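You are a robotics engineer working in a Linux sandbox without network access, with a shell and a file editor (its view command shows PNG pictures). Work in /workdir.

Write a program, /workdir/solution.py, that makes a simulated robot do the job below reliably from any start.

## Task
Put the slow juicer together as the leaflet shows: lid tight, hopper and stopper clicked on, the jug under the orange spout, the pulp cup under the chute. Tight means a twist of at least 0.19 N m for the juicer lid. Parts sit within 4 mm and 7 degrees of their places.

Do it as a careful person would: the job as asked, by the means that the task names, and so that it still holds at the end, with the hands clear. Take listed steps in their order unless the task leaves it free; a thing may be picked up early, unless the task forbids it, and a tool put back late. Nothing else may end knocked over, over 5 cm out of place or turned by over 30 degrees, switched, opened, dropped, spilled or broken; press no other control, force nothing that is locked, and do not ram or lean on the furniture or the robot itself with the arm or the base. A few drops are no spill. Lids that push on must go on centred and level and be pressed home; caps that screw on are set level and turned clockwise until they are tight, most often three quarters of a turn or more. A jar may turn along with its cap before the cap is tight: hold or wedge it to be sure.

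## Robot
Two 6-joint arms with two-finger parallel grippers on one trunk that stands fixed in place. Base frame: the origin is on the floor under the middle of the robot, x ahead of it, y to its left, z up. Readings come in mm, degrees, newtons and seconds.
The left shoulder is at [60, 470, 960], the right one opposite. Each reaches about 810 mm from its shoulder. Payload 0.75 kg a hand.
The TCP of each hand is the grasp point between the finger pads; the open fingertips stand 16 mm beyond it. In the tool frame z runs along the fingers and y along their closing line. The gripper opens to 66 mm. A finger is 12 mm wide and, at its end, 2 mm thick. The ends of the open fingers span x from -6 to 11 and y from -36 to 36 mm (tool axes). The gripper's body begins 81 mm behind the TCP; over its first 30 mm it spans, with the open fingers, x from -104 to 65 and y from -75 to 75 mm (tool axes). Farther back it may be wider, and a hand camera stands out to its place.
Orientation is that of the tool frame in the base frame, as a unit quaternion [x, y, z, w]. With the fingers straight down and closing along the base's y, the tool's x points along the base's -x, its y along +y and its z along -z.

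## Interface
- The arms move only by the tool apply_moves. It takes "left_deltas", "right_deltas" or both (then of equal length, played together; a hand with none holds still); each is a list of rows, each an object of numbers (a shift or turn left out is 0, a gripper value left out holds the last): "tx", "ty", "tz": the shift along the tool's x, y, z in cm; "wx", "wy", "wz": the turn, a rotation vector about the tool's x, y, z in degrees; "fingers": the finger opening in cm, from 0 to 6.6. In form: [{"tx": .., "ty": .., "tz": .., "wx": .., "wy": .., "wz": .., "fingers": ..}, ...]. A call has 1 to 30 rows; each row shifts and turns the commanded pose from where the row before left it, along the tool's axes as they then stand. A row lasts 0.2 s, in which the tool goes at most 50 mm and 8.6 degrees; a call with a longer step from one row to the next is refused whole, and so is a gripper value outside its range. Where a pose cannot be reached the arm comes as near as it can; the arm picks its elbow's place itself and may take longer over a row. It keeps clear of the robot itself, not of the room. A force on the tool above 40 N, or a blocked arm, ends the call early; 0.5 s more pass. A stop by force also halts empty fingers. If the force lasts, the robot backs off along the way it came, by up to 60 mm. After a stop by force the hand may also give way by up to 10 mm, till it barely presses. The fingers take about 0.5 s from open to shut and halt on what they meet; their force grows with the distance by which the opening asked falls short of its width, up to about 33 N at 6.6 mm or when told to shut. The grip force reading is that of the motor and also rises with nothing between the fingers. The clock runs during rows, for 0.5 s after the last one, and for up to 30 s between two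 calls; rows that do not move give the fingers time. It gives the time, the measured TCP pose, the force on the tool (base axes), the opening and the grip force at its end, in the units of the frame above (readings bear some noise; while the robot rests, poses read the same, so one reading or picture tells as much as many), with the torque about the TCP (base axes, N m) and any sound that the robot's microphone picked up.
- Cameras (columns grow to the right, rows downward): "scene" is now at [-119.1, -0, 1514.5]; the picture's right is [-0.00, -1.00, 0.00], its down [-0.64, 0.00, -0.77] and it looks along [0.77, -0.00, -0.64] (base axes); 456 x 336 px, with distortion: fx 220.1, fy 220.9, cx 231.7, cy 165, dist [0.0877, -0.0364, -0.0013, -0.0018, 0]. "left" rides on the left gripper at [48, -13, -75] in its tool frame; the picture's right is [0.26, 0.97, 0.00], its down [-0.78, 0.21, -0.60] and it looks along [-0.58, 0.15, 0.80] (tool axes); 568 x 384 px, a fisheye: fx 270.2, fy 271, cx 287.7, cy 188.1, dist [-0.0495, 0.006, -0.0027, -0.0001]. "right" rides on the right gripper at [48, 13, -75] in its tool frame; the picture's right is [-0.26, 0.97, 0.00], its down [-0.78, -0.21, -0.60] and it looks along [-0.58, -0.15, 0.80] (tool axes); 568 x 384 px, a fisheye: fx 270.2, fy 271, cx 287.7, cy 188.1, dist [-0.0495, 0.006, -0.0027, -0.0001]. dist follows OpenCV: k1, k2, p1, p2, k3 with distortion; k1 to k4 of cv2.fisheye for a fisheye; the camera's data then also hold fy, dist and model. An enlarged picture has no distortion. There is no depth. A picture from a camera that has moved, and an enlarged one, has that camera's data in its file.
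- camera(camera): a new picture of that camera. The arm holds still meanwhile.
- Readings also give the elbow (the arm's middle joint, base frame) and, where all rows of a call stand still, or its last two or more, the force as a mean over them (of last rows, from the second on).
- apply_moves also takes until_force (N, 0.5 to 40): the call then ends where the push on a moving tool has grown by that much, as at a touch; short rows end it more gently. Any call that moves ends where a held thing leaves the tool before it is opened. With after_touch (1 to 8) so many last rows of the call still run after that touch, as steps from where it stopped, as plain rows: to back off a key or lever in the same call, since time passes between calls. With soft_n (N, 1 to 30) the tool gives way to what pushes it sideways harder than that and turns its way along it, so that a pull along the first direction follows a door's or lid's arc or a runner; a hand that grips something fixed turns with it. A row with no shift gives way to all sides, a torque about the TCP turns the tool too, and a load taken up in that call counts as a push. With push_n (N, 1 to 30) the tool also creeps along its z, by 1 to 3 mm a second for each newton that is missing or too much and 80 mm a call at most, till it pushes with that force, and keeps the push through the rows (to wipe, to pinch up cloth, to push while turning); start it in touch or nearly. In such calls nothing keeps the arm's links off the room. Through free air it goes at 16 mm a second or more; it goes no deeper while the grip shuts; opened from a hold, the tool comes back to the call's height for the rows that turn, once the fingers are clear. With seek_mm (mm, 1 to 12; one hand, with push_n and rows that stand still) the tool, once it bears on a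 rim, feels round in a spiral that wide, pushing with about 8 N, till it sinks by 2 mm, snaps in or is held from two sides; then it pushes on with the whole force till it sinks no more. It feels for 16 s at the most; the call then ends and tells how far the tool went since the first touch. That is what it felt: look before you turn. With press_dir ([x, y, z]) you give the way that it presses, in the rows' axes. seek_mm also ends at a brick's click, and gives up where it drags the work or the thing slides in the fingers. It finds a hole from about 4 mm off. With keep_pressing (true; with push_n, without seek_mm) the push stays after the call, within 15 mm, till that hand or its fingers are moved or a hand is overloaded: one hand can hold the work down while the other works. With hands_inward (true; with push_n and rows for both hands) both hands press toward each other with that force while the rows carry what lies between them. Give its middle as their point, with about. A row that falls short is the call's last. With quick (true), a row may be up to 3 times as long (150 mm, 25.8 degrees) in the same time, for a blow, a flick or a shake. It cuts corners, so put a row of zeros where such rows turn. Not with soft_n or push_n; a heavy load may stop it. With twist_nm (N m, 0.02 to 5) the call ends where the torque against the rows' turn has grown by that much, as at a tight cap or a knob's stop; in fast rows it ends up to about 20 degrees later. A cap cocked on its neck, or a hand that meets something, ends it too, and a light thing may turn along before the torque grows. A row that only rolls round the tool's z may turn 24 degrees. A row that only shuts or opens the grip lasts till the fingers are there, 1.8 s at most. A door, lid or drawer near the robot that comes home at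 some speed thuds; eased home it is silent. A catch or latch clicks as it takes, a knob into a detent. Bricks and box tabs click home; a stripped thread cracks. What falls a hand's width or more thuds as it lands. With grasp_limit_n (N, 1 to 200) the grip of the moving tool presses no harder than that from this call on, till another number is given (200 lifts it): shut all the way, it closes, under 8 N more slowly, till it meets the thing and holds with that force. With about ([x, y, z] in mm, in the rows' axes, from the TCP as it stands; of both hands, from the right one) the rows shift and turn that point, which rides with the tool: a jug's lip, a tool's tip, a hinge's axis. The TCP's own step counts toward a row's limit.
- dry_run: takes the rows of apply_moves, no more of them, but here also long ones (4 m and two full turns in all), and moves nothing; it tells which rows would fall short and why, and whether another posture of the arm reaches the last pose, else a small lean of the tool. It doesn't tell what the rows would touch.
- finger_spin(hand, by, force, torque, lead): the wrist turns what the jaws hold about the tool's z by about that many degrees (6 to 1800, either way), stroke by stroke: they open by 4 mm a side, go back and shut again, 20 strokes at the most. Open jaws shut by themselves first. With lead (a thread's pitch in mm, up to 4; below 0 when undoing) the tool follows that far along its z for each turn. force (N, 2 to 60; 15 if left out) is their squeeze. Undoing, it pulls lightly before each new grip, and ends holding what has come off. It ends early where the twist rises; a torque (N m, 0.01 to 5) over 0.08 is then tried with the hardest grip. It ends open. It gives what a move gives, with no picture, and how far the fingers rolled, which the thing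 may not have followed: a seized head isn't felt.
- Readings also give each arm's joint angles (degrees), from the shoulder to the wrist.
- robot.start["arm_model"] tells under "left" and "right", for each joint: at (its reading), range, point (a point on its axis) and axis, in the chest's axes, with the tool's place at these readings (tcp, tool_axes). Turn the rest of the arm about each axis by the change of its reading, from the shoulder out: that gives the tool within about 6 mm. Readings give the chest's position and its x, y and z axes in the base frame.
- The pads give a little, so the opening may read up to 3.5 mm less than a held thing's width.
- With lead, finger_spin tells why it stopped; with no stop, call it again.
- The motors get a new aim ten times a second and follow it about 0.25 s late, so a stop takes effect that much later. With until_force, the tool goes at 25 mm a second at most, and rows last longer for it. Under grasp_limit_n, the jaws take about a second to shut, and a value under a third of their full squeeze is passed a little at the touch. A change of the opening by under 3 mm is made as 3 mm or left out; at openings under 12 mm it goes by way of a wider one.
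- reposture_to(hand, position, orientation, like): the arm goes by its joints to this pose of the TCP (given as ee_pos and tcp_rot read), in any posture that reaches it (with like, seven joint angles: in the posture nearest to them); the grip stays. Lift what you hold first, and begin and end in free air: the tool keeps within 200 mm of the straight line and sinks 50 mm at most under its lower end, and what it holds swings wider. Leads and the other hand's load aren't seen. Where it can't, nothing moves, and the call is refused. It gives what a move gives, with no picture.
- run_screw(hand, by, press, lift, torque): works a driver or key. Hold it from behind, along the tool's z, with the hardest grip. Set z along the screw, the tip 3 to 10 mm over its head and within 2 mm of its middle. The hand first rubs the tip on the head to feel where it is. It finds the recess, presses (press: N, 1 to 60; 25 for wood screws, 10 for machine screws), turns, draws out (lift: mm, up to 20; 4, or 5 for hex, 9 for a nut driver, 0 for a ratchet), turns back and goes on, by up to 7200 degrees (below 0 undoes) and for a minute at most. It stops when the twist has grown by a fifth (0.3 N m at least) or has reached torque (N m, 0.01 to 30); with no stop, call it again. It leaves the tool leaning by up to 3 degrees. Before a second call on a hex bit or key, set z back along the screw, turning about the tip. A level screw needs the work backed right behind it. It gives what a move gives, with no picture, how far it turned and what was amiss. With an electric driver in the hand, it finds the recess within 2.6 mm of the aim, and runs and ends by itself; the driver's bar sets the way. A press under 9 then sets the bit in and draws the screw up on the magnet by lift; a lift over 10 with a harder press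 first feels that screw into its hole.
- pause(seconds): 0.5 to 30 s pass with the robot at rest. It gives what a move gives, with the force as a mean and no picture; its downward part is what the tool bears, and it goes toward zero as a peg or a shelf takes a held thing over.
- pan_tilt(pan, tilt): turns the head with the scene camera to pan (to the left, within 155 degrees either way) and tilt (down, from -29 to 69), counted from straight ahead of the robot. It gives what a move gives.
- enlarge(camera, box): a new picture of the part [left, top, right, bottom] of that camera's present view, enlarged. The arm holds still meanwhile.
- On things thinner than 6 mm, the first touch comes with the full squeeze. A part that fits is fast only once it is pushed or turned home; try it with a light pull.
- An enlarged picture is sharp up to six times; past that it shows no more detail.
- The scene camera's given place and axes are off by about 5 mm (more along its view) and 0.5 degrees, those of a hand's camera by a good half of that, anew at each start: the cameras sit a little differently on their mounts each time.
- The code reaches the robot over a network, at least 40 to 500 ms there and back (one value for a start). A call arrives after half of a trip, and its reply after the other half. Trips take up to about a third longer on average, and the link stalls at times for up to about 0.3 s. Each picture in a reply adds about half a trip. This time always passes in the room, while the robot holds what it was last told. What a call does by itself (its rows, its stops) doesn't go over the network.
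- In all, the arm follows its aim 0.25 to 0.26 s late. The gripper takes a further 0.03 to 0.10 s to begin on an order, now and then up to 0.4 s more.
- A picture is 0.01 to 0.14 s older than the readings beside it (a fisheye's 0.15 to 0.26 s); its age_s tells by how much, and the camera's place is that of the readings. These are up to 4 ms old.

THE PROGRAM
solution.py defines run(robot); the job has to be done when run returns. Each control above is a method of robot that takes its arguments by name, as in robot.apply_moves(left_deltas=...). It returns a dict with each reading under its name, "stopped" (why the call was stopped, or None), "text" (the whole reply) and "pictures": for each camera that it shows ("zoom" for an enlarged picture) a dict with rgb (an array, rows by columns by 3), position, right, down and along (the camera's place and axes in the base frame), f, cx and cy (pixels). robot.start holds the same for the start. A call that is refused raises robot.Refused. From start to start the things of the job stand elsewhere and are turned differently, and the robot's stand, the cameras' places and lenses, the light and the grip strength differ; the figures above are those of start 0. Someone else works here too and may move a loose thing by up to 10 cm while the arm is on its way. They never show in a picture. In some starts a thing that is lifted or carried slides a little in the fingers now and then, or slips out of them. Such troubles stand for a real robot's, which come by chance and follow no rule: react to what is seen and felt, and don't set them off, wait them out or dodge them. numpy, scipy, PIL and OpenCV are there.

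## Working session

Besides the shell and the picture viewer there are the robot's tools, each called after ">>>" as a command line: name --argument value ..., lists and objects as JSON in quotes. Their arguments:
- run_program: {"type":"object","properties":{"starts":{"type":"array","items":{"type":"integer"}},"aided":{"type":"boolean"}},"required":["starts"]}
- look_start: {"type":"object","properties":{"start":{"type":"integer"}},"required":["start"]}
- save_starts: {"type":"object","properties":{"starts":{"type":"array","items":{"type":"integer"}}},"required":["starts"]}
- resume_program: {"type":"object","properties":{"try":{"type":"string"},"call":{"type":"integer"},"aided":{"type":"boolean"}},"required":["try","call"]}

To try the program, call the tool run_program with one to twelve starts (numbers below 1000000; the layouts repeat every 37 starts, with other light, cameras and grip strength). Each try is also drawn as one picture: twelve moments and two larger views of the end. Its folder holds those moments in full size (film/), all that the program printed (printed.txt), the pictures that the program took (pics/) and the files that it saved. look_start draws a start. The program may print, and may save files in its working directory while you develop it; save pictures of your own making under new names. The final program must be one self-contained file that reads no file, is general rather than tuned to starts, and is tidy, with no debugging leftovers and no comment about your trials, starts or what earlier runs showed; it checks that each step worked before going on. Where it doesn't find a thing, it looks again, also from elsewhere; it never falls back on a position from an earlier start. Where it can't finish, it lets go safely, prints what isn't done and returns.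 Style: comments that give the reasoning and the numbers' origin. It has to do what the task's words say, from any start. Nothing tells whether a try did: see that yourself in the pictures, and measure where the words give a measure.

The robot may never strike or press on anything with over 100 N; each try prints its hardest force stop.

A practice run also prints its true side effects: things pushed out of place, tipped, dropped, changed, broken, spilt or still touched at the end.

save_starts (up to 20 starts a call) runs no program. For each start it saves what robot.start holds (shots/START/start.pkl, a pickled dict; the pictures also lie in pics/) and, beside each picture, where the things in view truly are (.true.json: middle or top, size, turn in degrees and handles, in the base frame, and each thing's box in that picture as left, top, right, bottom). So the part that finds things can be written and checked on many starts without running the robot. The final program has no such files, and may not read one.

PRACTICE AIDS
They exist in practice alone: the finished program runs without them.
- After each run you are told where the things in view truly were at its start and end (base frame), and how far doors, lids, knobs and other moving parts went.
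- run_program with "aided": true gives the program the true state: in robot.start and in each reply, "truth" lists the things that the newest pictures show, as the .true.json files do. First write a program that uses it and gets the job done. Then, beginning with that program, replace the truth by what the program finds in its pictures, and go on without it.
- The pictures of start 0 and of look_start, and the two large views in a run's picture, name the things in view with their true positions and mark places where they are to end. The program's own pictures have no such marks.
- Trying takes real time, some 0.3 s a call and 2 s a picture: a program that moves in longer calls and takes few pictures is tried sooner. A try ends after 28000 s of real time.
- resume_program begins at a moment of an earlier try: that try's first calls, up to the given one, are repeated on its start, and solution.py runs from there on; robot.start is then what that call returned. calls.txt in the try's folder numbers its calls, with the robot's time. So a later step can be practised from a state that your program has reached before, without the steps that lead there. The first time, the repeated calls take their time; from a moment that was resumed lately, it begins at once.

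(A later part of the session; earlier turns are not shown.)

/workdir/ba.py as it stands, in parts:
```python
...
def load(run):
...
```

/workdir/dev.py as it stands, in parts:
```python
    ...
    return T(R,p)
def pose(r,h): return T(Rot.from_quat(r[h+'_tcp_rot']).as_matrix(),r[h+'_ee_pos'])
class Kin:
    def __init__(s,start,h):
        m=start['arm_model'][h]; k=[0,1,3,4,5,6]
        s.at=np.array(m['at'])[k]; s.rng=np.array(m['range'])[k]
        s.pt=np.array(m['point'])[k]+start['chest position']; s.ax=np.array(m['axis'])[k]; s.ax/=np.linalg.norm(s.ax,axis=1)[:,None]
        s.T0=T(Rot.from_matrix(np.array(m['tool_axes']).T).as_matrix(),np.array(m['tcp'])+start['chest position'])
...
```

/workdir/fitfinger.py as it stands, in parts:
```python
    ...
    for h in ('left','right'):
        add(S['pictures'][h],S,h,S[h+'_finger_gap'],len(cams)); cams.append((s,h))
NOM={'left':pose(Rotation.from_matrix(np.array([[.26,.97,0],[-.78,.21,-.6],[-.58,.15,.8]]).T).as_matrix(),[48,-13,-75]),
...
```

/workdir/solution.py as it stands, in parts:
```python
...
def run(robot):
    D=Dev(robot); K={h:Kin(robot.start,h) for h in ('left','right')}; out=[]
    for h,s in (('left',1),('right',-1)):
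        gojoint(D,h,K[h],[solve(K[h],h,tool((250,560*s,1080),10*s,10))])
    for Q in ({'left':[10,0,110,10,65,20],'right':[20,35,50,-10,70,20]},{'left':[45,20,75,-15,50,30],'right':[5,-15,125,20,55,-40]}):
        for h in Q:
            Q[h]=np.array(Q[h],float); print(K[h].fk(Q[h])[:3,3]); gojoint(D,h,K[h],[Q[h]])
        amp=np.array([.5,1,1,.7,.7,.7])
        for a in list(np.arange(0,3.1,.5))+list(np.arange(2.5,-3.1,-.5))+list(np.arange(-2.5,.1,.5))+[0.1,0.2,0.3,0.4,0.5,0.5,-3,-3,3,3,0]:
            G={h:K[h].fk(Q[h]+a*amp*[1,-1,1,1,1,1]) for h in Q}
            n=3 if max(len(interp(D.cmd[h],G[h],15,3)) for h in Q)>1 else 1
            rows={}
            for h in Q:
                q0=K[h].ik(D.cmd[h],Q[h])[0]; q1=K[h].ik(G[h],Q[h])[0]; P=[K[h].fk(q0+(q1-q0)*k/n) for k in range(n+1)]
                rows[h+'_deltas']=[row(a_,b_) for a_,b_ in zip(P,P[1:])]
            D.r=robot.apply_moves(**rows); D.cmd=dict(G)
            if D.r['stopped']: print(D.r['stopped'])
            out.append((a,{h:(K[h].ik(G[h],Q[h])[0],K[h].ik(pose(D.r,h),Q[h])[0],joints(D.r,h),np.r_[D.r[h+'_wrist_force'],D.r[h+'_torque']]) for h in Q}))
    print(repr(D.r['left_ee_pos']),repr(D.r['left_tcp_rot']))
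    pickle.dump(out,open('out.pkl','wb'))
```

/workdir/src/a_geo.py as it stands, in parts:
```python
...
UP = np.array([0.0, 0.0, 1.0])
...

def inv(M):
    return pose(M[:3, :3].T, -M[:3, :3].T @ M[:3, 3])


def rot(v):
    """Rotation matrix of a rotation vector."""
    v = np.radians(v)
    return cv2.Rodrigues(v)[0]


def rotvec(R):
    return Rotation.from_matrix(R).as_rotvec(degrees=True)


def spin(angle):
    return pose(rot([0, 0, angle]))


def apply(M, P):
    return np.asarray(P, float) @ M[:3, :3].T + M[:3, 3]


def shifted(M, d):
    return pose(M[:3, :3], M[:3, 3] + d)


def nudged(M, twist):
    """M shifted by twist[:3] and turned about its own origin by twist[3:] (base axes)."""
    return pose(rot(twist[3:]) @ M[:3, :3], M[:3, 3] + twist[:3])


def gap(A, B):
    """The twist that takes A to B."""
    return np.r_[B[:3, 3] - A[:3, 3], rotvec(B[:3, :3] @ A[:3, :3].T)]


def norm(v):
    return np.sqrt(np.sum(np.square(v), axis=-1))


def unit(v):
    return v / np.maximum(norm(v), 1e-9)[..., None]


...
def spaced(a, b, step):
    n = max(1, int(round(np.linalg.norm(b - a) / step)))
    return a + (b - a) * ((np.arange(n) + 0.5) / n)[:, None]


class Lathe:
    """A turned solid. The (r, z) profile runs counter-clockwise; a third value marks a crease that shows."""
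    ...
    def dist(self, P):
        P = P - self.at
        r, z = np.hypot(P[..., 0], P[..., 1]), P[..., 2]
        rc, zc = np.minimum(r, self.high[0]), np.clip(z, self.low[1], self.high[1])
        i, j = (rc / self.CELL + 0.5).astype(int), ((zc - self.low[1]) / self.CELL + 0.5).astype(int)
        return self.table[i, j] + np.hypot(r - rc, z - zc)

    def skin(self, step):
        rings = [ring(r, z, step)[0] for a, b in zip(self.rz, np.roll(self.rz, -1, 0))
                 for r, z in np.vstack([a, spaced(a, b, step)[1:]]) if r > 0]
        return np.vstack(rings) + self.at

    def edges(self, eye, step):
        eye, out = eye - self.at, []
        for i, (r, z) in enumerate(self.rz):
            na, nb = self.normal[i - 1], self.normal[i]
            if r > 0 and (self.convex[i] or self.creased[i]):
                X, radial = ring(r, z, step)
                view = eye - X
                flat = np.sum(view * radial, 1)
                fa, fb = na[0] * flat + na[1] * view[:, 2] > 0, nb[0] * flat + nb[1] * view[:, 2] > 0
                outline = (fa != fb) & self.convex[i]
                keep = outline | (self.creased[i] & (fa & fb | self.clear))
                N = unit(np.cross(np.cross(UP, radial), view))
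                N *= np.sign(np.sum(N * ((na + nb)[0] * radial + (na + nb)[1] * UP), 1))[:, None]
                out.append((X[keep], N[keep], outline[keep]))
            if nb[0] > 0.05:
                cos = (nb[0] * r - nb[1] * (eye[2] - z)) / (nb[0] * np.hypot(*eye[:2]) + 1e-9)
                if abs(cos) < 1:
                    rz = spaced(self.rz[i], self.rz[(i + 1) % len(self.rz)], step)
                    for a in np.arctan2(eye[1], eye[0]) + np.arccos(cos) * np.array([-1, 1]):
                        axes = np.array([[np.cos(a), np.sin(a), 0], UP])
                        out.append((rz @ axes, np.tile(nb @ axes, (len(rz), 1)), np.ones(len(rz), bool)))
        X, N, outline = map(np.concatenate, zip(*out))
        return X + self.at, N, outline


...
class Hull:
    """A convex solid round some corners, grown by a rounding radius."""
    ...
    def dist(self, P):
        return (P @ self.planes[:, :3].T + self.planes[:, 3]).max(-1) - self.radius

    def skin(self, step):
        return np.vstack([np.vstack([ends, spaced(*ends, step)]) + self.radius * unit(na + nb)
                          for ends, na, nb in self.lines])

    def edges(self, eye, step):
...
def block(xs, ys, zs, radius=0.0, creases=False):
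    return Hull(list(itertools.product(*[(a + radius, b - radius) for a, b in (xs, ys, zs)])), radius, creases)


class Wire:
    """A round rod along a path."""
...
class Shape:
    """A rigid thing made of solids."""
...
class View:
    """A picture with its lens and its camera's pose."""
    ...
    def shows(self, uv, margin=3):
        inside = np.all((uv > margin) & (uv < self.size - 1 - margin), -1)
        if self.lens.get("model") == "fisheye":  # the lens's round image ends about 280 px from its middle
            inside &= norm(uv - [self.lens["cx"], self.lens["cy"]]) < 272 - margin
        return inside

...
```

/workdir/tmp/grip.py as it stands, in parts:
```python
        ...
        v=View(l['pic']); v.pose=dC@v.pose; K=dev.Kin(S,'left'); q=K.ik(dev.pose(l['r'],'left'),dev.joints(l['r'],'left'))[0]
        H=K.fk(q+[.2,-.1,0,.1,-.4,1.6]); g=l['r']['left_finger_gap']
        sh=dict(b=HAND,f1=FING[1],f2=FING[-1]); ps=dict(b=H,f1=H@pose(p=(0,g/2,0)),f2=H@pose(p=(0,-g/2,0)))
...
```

View /workdir/tmp/a.png

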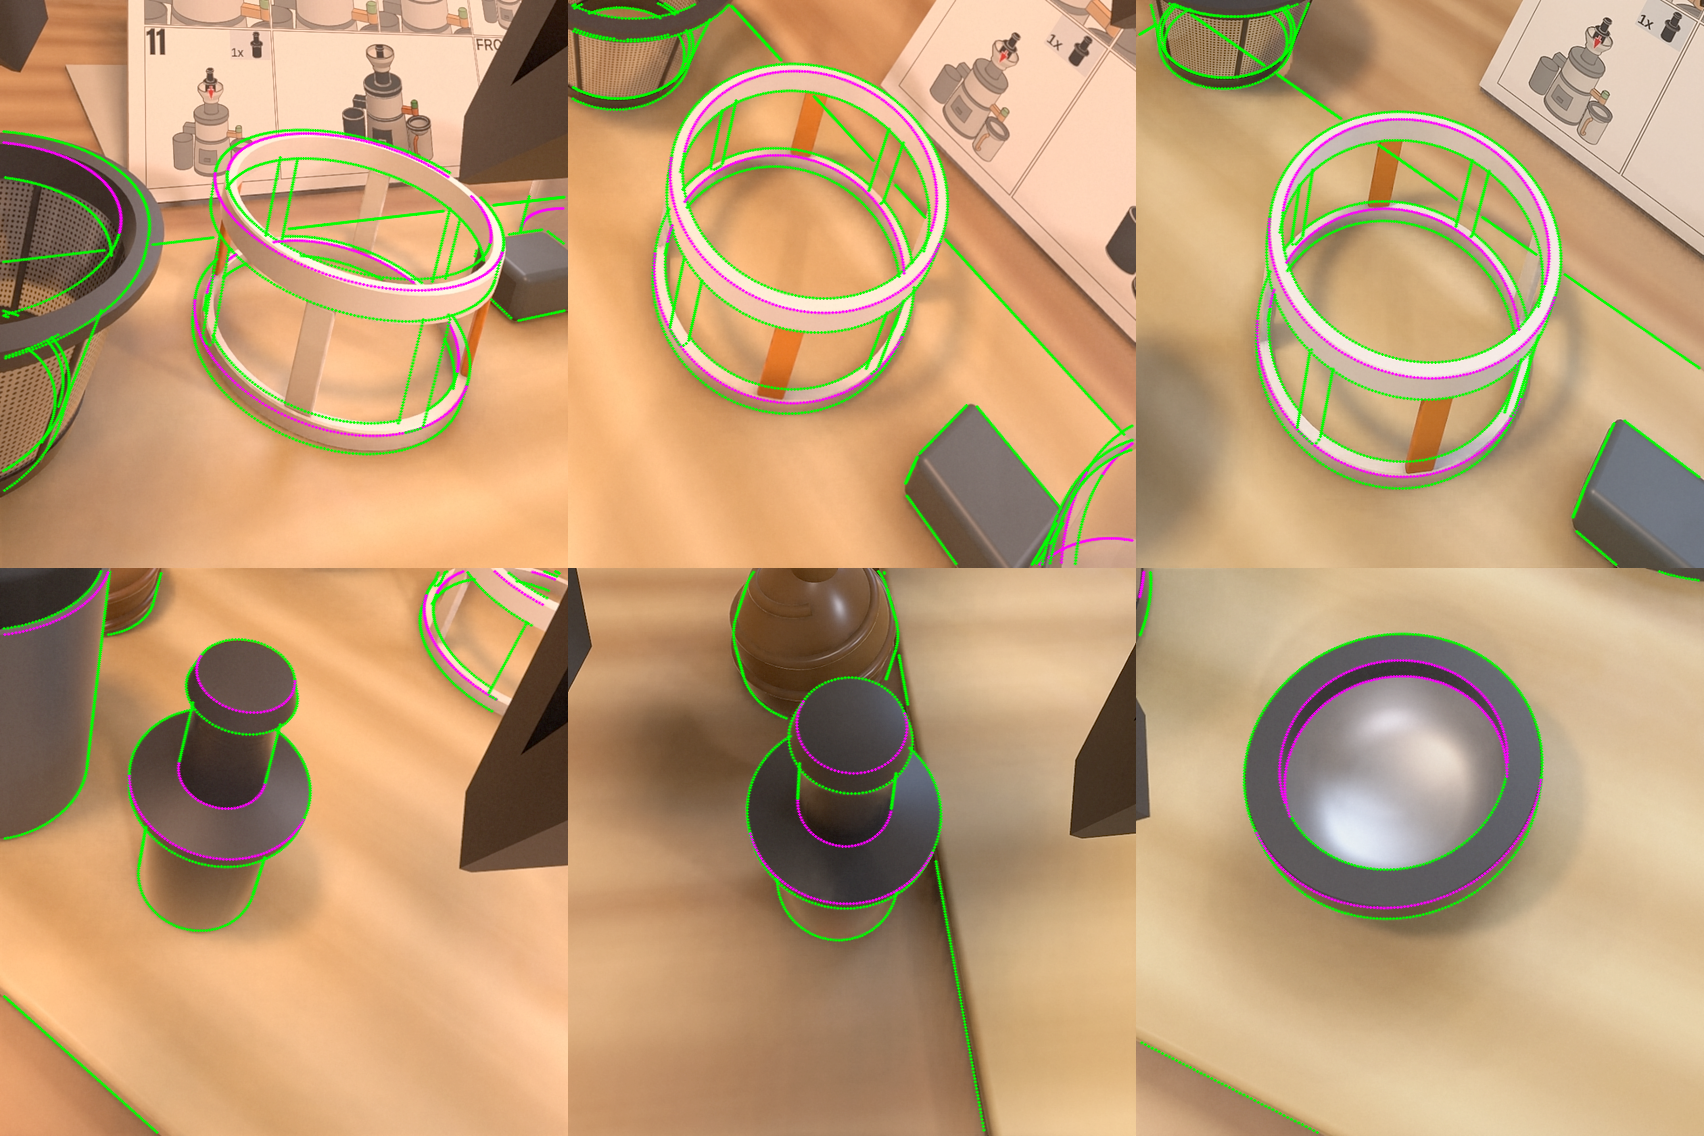

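```bash
cd /workdir && python3 - <<'EOF'
s=open('src/a_geo.py').read()
old=s[s.index("    def skin(self, step):\n        return np.vstack([np.vstack([ends"):s.index("    def edges(self, eye, step):\n        out = []\n        for (a, b), na, nb in self.lines")]
new='''    def skin(self, step):
        points = [np.vstack([ends, spaced(*ends, step)]) + self.radius * unit(na + nb) for ends, na, nb in self.lines]
        grid = np.array(list(itertools.product(*[spaced(a[None], b[None], step)[:, 0] for a, b in self.box.T])))
        depth = grid @ self.planes[:, :3].T + self.planes[:, 3] - self.radius
        onto_faces = grid - depth.max(1)[:, None] * self.planes[depth.argmax(1), :3]
        return np.vstack(points + [onto_faces[(np.abs(depth.max(1)) < step * 0.6) & (self.dist(onto_faces) < 0.1)]])

'''
s=s.replace(old,new)
s=s.replace('''def gap(A, B):''','''def carry(p):
    """Turns a twist about the point p into the same motion as a twist about the origin."""
    return np.block([[np.eye(3), np.radians(np.cross(np.eye(3), p))], [np.zeros((3, 3)), np.eye(3)]])


def gap(A, B):''')
s=s.replace('''def inv(M):
    return pose(M[:3, :3].T, -M[:3, :3].T @ M[:3, 3])
''','''def inv(M):
    return pose(M[:3, :3].T, -M[:3, :3].T @ M[:3, 3])


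def hinge(axis, angle):
    """Turns about x, y or z (0, 1, 2), for one angle or an array of them."""
    a = np.radians(angle)
    M = np.zeros(np.shape(a) + (4, 4)) + np.eye(4)
    i, j = (axis + 1) % 3, (axis + 2) % 3
    M[..., i, i], M[..., i, j], M[..., j, i], M[..., j, j] = np.cos(a), -np.sin(a), np.sin(a), np.cos(a)
    return M
''')
s=s.replace('''def spin(angle):
    return pose(rot([0, 0, angle]))
''','''def spin(angle):
    return hinge(2, angle)
''')
s=s.replace('''    v = np.radians(v)
    return cv2.Rodrigues(v)[0]''','''    return cv2.Rodrigues(np.radians(v))[0]''')
s=s.replace('''def apply(M, P):
    return np.asarray(P, float) @ M[:3, :3].T + M[:3, 3]


def shifted(M, d):
    return pose(M[:3, :3], M[:3, 3] + d)
''','''def apply(M, P):
    """Points P carried by the pose M; a stack of poses gives a stack of point sets."""
    shift = M[:3, 3] if M.ndim == 2 else M[..., None, :3, 3]
    return np.asarray(P, float) @ np.swapaxes(M[..., :3, :3], -1, -2) + shift


def shifted(M, d):
    return pose(p=d) @ M
''')
open('src/a_geo.py','w').write(s)
EOF
cat > src/b_parts.py <<'EOF'
from src.a_geo import *
# ----------------------------------------------------------------------------
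# The things. Each has its origin under the middle of its foot, z up its axis and
# x, y as the robot's when it is turned as the leaflet shows. The sizes were
# measured by fitting these outlines to close-up pictures (good to about 0.3 mm).
# ----------------------------------------------------------------------------

C = "crease"


def post(azimuth, half_width):
    return Hull(apply(spin(azimuth), block((51.2, 54.2), (-half_width, half_width), (7.5, 50)).corners))


SHAPES = {
    "board": Shape(block((-170, 170), (-400, 400), (0, 12), 1.5)),
    "motor": Shape(Lathe([(0, 0), (64, 0), (67.8, 4), (68.1, 14, C), (62, 117, C), (61.8, 123), (61, 124.2), (0, 124.2)]),
                   block((-14.7, 14.7), (-14.7, 14.7), (122, 134.4), 2.5),
                   Lathe([(0, 130), (6, 130), (6, 157.3), (2.8, 162, C), (0, 162)])),
    "cup": Shape(Lathe([(0, 0), (31, 0), (32.9, 1.3), (35.9, 100, C), (33.9, 100, C), (30.8, 3), (0, 3)])),
    "jug": Shape(Lathe([(0, 0), (36.7, 0, C), (40.1, 92, C), (37.9, 92, C), (34.5, 3), (0, 3)], clear=True),
                 Wire([(-41, 0, 76.4), (-57.3, 0, 76), (-62, 0, 73.5), (-65.3, 0, 67.2), (-64.7, 0, 34.3),
                       (-62.2, 0, 27.2), (-56.7, 0, 22.8), (-39, 0, 21)], 5)),
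    "sieve": Shape(Lathe([(0, 0), (15, 0), (26.5, 8.8), (34, 20.5), (42.3, 20.5), (42.3, 29.7, C), (32.4, 29.9, C),
                          (32.4, 20.5, C), (25.5, 9.5), (14.5, 1.5), (0, 1.5)])),
    "bowl": Shape(Lathe([(16, 0), (59.6, 0, C), (60.1, 78, C), (56.4, 78, C), (56.6, 6), (16, 6)], clear=True),
                  Lathe([(59.8, 60), (61.1, 60), (61.1, 63.2), (59.8, 63.2)]),
                  block((-15.4, 15.4), (59.6, 103.5), (0.4, 23.2), 2.5),
                  block((-7.7, 7.7), (-95.8, -59.5), (0.2, 15.4), 2),
                  Lathe([(6.8, 0), (11.1, 0), (11.2, 21.5, C), (6.8, 21.8, C)], at=(0, -105, 0))),
    "stopper": Shape(Lathe([(0, 0), (4.5, 0), (6.3, 2), (6.3, 11.5), (12, 11.5), (12, 25.8), (10.6, 28, C), (0, 28)])),
    "cage": Shape(Lathe([(50.4, 50), (54.8, 50.3), (54.8, 61.8, C), (50.3, 62, C)]),
                  Lathe([(50.4, 0), (54.5, 0), (54.6, 7.5, C), (50.3, 7.9, C)]),
                  post(-45, 4), post(135, 4), post(45, 3.5), post(-135, 3.5)),
    "strainer": Shape(Lathe([(33.1, 0), (35.8, 0), (36.7, 7.3), (47, 57), (48, 63.3), (54.5, 63.3), (54.5, 68),
                             (45.8, 68, C), (44.4, 55.5), (34.5, 7.3)])),
    "auger": Shape(Lathe([(0, 0), (29.5, 0), (31.4, 20), (26.3, 39.7), (19.3, 51.2), (8.3, 60), (8.4, 72.6),
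                          (7, 75, C), (0, 75)])),
    "lid": Shape(Lathe([(61.5, 0), (64.1, 0), (64.3, 14.4), (62.5, 16.6, C), (24.3, 18.5, C), (24.2, 74, C),
                        (20.5, 74, C), (20.5, 13), (61.5, 13)])),
    "hopper": Shape(Lathe([(25, 0), (29.2, 0), (29.3, 13.1), (33.2, 15), (47.1, 37.8), (47.2, 50, C), (43.9, 50, C),
                           (44, 39), (30.5, 16.9, C), (21.3, 16.9, C), (21.3, 14), (25, 14)])),
    "pusher": Shape(Lathe([(0, 0), (17.5, 0), (19.6, 2), (19.4, 52), (26.7, 52), (26.9, 56.3, C), (12.6, 59.8, C),
                           (12, 92), (14.9, 94.8), (12.9, 101, C), (0, 101)])),
}


def finger_shape(side):
    """One finger in the tool frame, with y counted from the middle of its tip's inner face."""
    def slices(*rows):
        return Hull([(x, side * y, z) for z, xs, ys in rows for x in xs for y in ys])

    return Shape(slices((16, (-1.2, 8.4), (0.1, 1.6)), (-38, (-20, 19.2), (5.1, 25.2))),
                 slices((-34, (-19, 19), (4.7, 24)), (-47, (-24, 27), (5, 27)), (-58, (-24, 27), (5, 27)),
                        (-60, (-17, 18), (3, 27)), (-82, (-17, 18), (3, 27))))


FINGERS = {side: finger_shape(side) for side in (1, -1)}
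# The rail, the wrist, the housing on the tool's -x side and the hand camera on its +x side.
HAND = Shape(block((-26, 26), (-76, 76), (-113, -81)), block((-32, 32), (-32, 32), (-225, -100)),
             block((-104, -26), (-26, 26), (-142, -81)), block((26, 66), (-28, 28), (-102, -72)))
EOF
cat > src/c_arm.py <<'EOF'
from src.b_parts import *
# ----------------------------------------------------------------------------
# What is believed. The errors of the arms and the cameras and the places of the
# things share one covariance, so that every picture improves all of them.
# ----------------------------------------------------------------------------

def six(mm, degrees):
    return np.repeat([mm, degrees], 3).astype(float)


class Belief:
    def __init__(self):
        self.x, self.cov = np.zeros(0), np.zeros((0, 0))

    def add(self, sd):
        slot = slice(len(self.x), len(self.x) + len(sd))
        self.x, self.cov = np.pad(self.x, (0, len(sd))), np.pad(self.cov, (0, len(sd)))
        self.loosen(slot, sd)
        return slot

    def loosen(self, slot, sd, keep=1.0):
        """Lets these values drift by sd; only the share `keep` of what was known of them stays."""
        self.x[slot] *= keep
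        self.cov[slot] *= keep
        self.cov[:, slot] *= keep
        self.cov[slot, slot] += np.diag(np.square(sd))

    def tell(self, rows, miss, sd):
        """Takes in that rows @ x is `miss` more than believed, give or take sd."""
        gain = self.cov @ rows.T @ np.linalg.inv(rows @ self.cov @ rows.T + np.diag(np.square(sd)))
        self.x, self.cov = self.x + gain @ miss, self.cov - gain @ rows @ self.cov


class Body:
    """A thing, a finger or a camera. It stands in the room or rides on an arm (its parent)."""

    def __init__(self, belief, name, shape=None):
        self.belief, self.name, self.shape = belief, name, shape
        self.slot = belief.add(np.zeros(6))
        self.parent = self.local = None
        self.support = 0.0  # the share of its edges that the last look at it confirmed

    def put(self, M, sd, parent=None):
        self.parent, self.local = parent, inv(parent.pose) @ M if parent else M
        self.belief.loosen(self.slot, sd, keep=0)

    @property
    def known(self):
        return self.local is not None

    @property
    def relative(self):
        return nudged(self.local, self.belief.x[self.slot])

    @property
    def pose(self):
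        return self.parent.pose @ self.relative if self.parent else self.relative

    def motion(self):
        """How the believed values move this body: 6 rows, a twist about the origin."""
        rows = self.parent.motion() if self.parent else np.zeros((6, len(self.belief.x)))
        R = self.parent.pose[:3, :3] if self.parent else np.eye(3)
        rows[:, self.slot] = carry(self.pose[:3, 3]) @ np.kron(np.eye(2), R)
        return rows


# ----------------------------------------------------------------------------
# The arms. Angles used here: the arm's azimuth, the upper arm from the vertical,
# the elbow from straight, and the wrist's roll, pitch and roll.
# ----------------------------------------------------------------------------

class Trouble(Exception):
    """A step did not go as planned."""


class Arm:
    # Inside the joints' ranges, and away from the straight elbow and wrist, where the arm is hard to steer.
    LOW, HIGH = np.array([-165, -70, 18, -135, 10, -168]), np.array([165, 76, 158, 135, 119, 168])
    # Friction holds each joint this far short of its aim (measured by moving to and fro in small steps).
    DRAG = np.array([0.13, 0.95, 0.45, 0.2, 0.28, 0.2])
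    # Play in the gears, which the readings do not show (the scatter left when the hand camera checks them).
    PLAY = np.array([0.12, 0.15, 0.2, 0.3, 0.3, 0.3])

    def __init__(self, robot, side, belief):
        self.robot, self.side, self.belief = robot, side, belief
        model = robot.start["arm_model"][side]
        joints = np.array([*model["point"], model["tcp"]]) + robot.start["chest position"]
        self.shoulder = joints[1]
        self.links = norm(joints[[3, 5, 7]] - joints[[1, 3, 5]])
        # The true tool is off the read one by an offset in each joint, the play, and a shift and lean of the whole.
        self.offset, self.play = belief.add([1, 1.5, 1.5, 2.5, 3, 2.5]), belief.add(self.PLAY)
        self.stand = belief.add([10, 6, 6, 0.4, 0.7, 0.2])
        self.fingers = {s: Body(belief, "finger", FINGERS[s]) for s in FINGERS}
        self.camera, self.held = Body(belief, side), None
        self.read(robot.start)
        self.aim, self.way, self.drag = self.q.copy(), np.zeros(6), self.DRAG.copy()
        self.lag_cov = np.array([np.diag([0.3, 0.3 * d]) ** 2 for d in self.DRAG])
        self.camera.parent = self
        self.camera.local = inv(self.tool(self.q)) @ View(robot.start["pictures"][side]).pose
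        belief.loosen(self.camera.slot, six(3, 0.3))

    def read(self, reply):
        R = Rotation.from_quat(reply[self.side + "_tcp_rot"]).as_matrix()
        self.q = self.angles(pose(R, reply[self.side + "_ee_pos"]))[0]
        self.opening = reply[self.side + "_finger_gap"]
        self.force = np.array(reply[self.side + "_wrist_force"])
        for s, finger in self.fingers.items():
            finger.parent, finger.local = self, pose(p=(0, s * self.opening / 2, 0))

    def frames(self, q):
        """The frame after each joint, and the tool's."""
        q, M, out = np.asarray(q, float), pose(p=self.shoulder), []
        for k, (axis, length) in enumerate(zip((2, 1, 1, 2, 1, 2), (0, *self.links[:2], 0, 0, self.links[2]))):
            out.append(M @ hinge(axis, q[..., k]))
            M = out[-1] @ pose(p=length * UP)
        return out + [M]

    def tool(self, q):
        return self.frames(q)[-1]

    def angles(self, H):
        """The angles that put the tool at H (or at a stack of poses), elbow up, and whether it gets there."""
        upper, fore, hand = self.links
        w = H[..., :3, 3] - hand * H[..., :3, 2] - self.shoulder
        cos = (norm(w) ** 2 - upper ** 2 - fore ** 2) / (2 * upper * fore)
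        elbow = np.arccos(np.clip(cos, -1, 1))
        rise = np.arctan2(norm(w[..., :2]), w[..., 2]) - np.arctan2(fore * np.sin(elbow), upper + fore * np.cos(elbow))
        q = np.degrees([np.arctan2(w[..., 1], w[..., 0]), rise, elbow])
        W = hinge(1, -q[1] - q[2]) @ spin(-q[0]) @ H
        wrist = np.degrees([np.arctan2(W[..., 1, 2], W[..., 0, 2]), np.arccos(np.clip(W[..., 2, 2], -1, 1)),
                            np.arctan2(W[..., 2, 1], -W[..., 2, 0])])
        q = np.moveaxis(np.concatenate([q, wrist]), 0, -1)
        return q, np.all((q > self.LOW) & (q < self.HIGH), -1)

    def errors(self):
        x, base = self.belief.x, pose(p=self.shoulder)
        return x[self.offset] + x[self.play], nudged(base, x[self.stand]) @ inv(base)

    def true(self, q):
        """Where the tool is believed to be when the arm reads q."""
        joints, stand = self.errors()
        return stand @ self.tool(q + joints)

    def reading_for(self, H):
        """What the arm has to read for the tool truly to be at H, and whether it gets there."""
        joints, stand = self.errors()
        q = self.angles(inv(stand) @ H)[0]
        return q - joints, np.all((q - joints > self.LOW) & (q - joints < self.HIGH), -1) & (q[..., 2] > 5)

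    @property
    def pose(self):
        return self.true(self.q)

    def jacobian(self):
        """The twist about the origin that one degree of each joint gives."""
        joints, stand = self.errors()
        frames = stand @ np.array(self.frames(self.q + joints)[:6])
        axes = frames[np.arange(6), :3, [2, 1, 1, 2, 1, 2]]
        return np.c_[np.radians(np.cross(frames[:, :3, 3], axes)), axes].T

    def motion(self):
        rows = np.zeros((6, len(self.belief.x)))
        rows[:, self.offset] = rows[:, self.play] = self.jacobian()
        rows[:, self.stand] = carry(self.shoulder)
        return rows

    def lag(self, q, way):
        """Reading less aim for joints that last moved in the given ways. The shoulder sags with the reach."""
        reach = norm(self.tool(q)[:2, 3] - self.shoulder[:2])
        return np.array([0, 0.0011 * reach, 0.05, 0, 0.15, 0]) - way * self.drag

    def learn_lag(self, moved):
        """After a free move, the joints that ran tell how large their friction is and where the aim really lies."""
        miss = self.q - self.aim - self.lag(self.q, self.way)
        for j in np.nonzero(moved * self.way > 0.25)[0]:
            row, cov = np.array([1, -self.way[j]]), self.lag_cov[j] + np.diag([0.04 + 0.003 * abs(moved[j]), 0.02]) ** 2
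            gain = cov @ row / (row @ cov @ row + 0.15 ** 2)
            self.aim[j] += gain[0] * miss[j]
            self.drag[j] = np.clip(self.drag[j] + gain[1] * miss[j], 0.3 * self.DRAG[j], 2.5 * self.DRAG[j])
            self.lag_cov[j] = cov - np.outer(gain, row @ cov)

    def send(self, rows, **options):
        """One call of apply_moves. Tells why it ended early, if it did."""
        before = self.q
        self.reply = self.robot.apply_moves(**{self.side + "_deltas": rows}, **options)
        self.read(self.reply)
        keep = 0.95 * np.exp(-np.abs(self.q - before).max() / 40)
        self.belief.loosen(self.play, self.PLAY * np.sqrt(1 - keep ** 2), keep)
        cut = self.reply["stopped"] or ("out of reach" if "out of reach" in self.reply["text"] else None)
        if cut or {"push_n", "soft_n"} & set(options):  # the robot has moved the aim itself
            self.aim, self.way = self.q - self.lag(self.q, 0), np.zeros(6)
            self.lag_cov[:, 0, 0] += self.DRAG ** 2
        return cut

    def run(self, path, pace=30, touching=False, **options):
        """Moves so that the arm reads the angles of the path in turn, at `pace` mm a row.

        Every joint is aimed past its goal by its lag. One that has no way to go is left as it sticks.
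        """
        aims, last, since = [self.aim], self.q, self.q
        for goal in path:
            way = np.where(np.abs(goal - since) > 0.03, np.sign(goal - since), 0)
            self.way, since = np.where(way != 0, way, self.way), np.where(way != 0, goal, since)
            count = int(np.ceil(stride(self.tool(last), self.tool(goal)) / pace + 1e-6))
            for q in np.linspace(last, goal, count + 1)[1:]:
                aims.append(np.where(way != 0, q - self.lag(q, way), aims[-1]))
            last = goal
        poses = [self.tool(aims[0])]
        for a, b in zip(aims, aims[1:]):  # a row may go 50 mm
            poses += list(self.tool(np.linspace(a, b, int(stride(self.tool(a), self.tool(b)) / 44) + 2)[1:]))
        rows = [row_between(A, B) for A, B in zip(poses, poses[1:])] + [{"tx": 0}]  # at rest before a picture
        before, self.aim = self.q, aims[-1].copy()
        for k in range(0, len(rows), 30):
            cut = self.send(rows[k:k + 30], **options)
            if cut:
                return cut
        if not touching and not options.keys() & {"push_n", "soft_n"}:
            self.learn_lag(np.where((self.q - before) * self.way > 0, self.q - before, 0))
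        return None

    def line(self, *goals, step=12):
        """The readings along straight lines through these true poses."""
        A, path = self.pose, []
        for B in goals:
            count = int(stride(A, B) / step) + 1
            path += [nudged(A, gap(A, B) * k / count) for k in range(1, count + 1)]
            A = B
        q, fine = self.reading_for(np.array(path))
        if not fine[-1] or np.abs(np.diff(np.vstack([self.q, q]), axis=0)).max() > 40:
            raise Trouble(f"the {self.side} hand cannot reach")
        return q

    def grip(self, opening, rows=2, **options):
        return self.send([{"fingers": opening / 10}] + [{"tx": 0}] * rows, **options)

    def limbs(self):
        """Upper arm and forearm, as far as they hide things or are in the way."""
        joints, stand = self.errors()
        frames = self.frames(self.q + joints)
        return Shape(Wire(apply(stand, [frames[k][:3, 3] for k in (1, 2, 4)]), 42))


def stride(A, B):
    """The size of a step in mm; a degree counts 5.5 mm, about as in the limits of a row."""
    twist = gap(A, B)
    return max(norm(twist[:3]), 5.5 * norm(twist[3:]))


def row_between(A, B):
    step = inv(A) @ B
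    return dict(zip(("tx", "ty", "tz", "wx", "wy", "wz"), map(float, [*step[:3, 3] / 10, *rotvec(step[:3, :3])])))
EOF
python3 - <<'EOF'
import sys; sys.path.insert(0,'/workdir')
from src.c_arm import *
import pickle
np.set_printoptions(precision=2,suppress=True)
class R: pass
for s in (0,1,5):
  r=R(); r.start=pickle.load(open(f'/workdir/shots/{s}/start.pkl','rb'))
  B=Belief()
  for h in ('left','right'):
    a=Arm(r,h,B); print(a.links,a.shoulder,a.q,r.start[h+'_joint angles'],a.tool(a.q)[:3,3],a.camera.local[:3,3],rotvec(a.camera.local[:3,:3]))
    J=a.jacobian(); H=a.pose; dq=np.array([.1,.2,-.1,.3,.1,-.2]); print(carry(-H[:3,3])@J@dq, gap(H,a.true(a.q+dq)))
print([len(FINGERS[1].skin(6)),len(HAND.skin(14))],{k:len(v.skin(7)) for k,v in SHAPES.items()})
EOF
```

```text
[305.85 300.01 199.72] [ 59.9 470.1 960. ] [-49.97  17.27  68.42   0.11  94.97 -49.96] [50.0, 6.1, 0.0, 79.6, 0.0, 95.1, 49.9] [ 309.5  173.5 1074.9] [ 48.15 -12.16 -74.34] [-31.24 -23.86  72.5 ]
[ 1.55  0.83 -0.83  0.35 -0.1   0.32] [ 1.55  0.83 -0.83  0.35 -0.1   0.32]
[305.88 300.07 199.71] [  59.9 -469.9  960. ] [ 60.3   29.28  43.13   0.01 108.26  60.19] [60.3, 18.0, 0.0, 54.4, 0.0, 108.3, 60.2] [ 274.5  -93.5 1117.8] [ 48.13  12.24 -75.24] [-25.78 -33.34 100.85]
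[-1.33  1.21 -1.01 -0.03  0.35  0.39] [-1.33  1.2  -1.01 -0.03  0.35  0.39]
[305.81 300.04 199.71] [ 60.  470.  960.2] [-18.53   8.    79.54   0.11  92.86 -18.64] [18.5, -3.2, 0.0, 90.7, 0.0, 93.0, 18.5] [ 383.4  362.  1076.2] [ 47.27 -12.61 -74.17] [-31.07 -24.01  72.56]
[ 0.88  1.43 -0.67  0.35  0.09  0.31] [ 0.88  1.43 -0.66  0.35  0.09  0.31]
[305.84 300.04 199.71] [  60.  -470.   960.2] [-0.    7.4  87.81 -0.11 85.36  0.12] [0.0, -3.8, 0.0, 99.0, -0.1, 85.4, 0.1] [ 396.2 -470.4 1036.5] [ 48.98  12.65 -75.44] [-25.65 -33.42 100.86]
[ 0.31  1.63 -0.65  0.3   0.2   0.27] [ 0.31  1.63 -0.65  0.3   0.2   0.27]
[305.82 300.01 199.81] [ 60.1 469.9 959.9] [-48.94   7.65  67.17  -0.05 105.83 -48.84] [48.9, -3.6, 0.0, 78.4, 0.1, 105.8, 48.8] [ 275.4  222.5 1141.8] [ 47.87 -13.6  -74.23] [-31.09 -24.18  72.44]
[ 1.52  0.66 -0.64  0.34 -0.09  0.38] [ 1.52  0.66 -0.64  0.34 -0.09  0.38]
[305.87 300.   199.72] [  60.1 -470.1  959.9] [ 61.48  35.94  41.26  -0.03 103.57  61.47] [61.4, 24.7, 0.0, 52.5, 0.1, 103.6, 61.4] [ 284.3  -57.7 1074.3] [ 48.76  12.89 -75.77] [-25.66 -33.4  100.82]
[-1.48  1.13 -1.13 -0.03  0.35  0.37] [-1.48  1.12 -1.13 -0.03  0.35  0.37]
[576, 686] {'board': 11848, 'motor': 1730, 'cup': 996, 'jug': 1136, 'sieve': 339, 'bowl': 2048, 'stopper': 71, 'cage': 717, 'strainer': 855, 'auger': 304, 'lid': 1098, 'hopper': 685, 'pusher': 318}
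```

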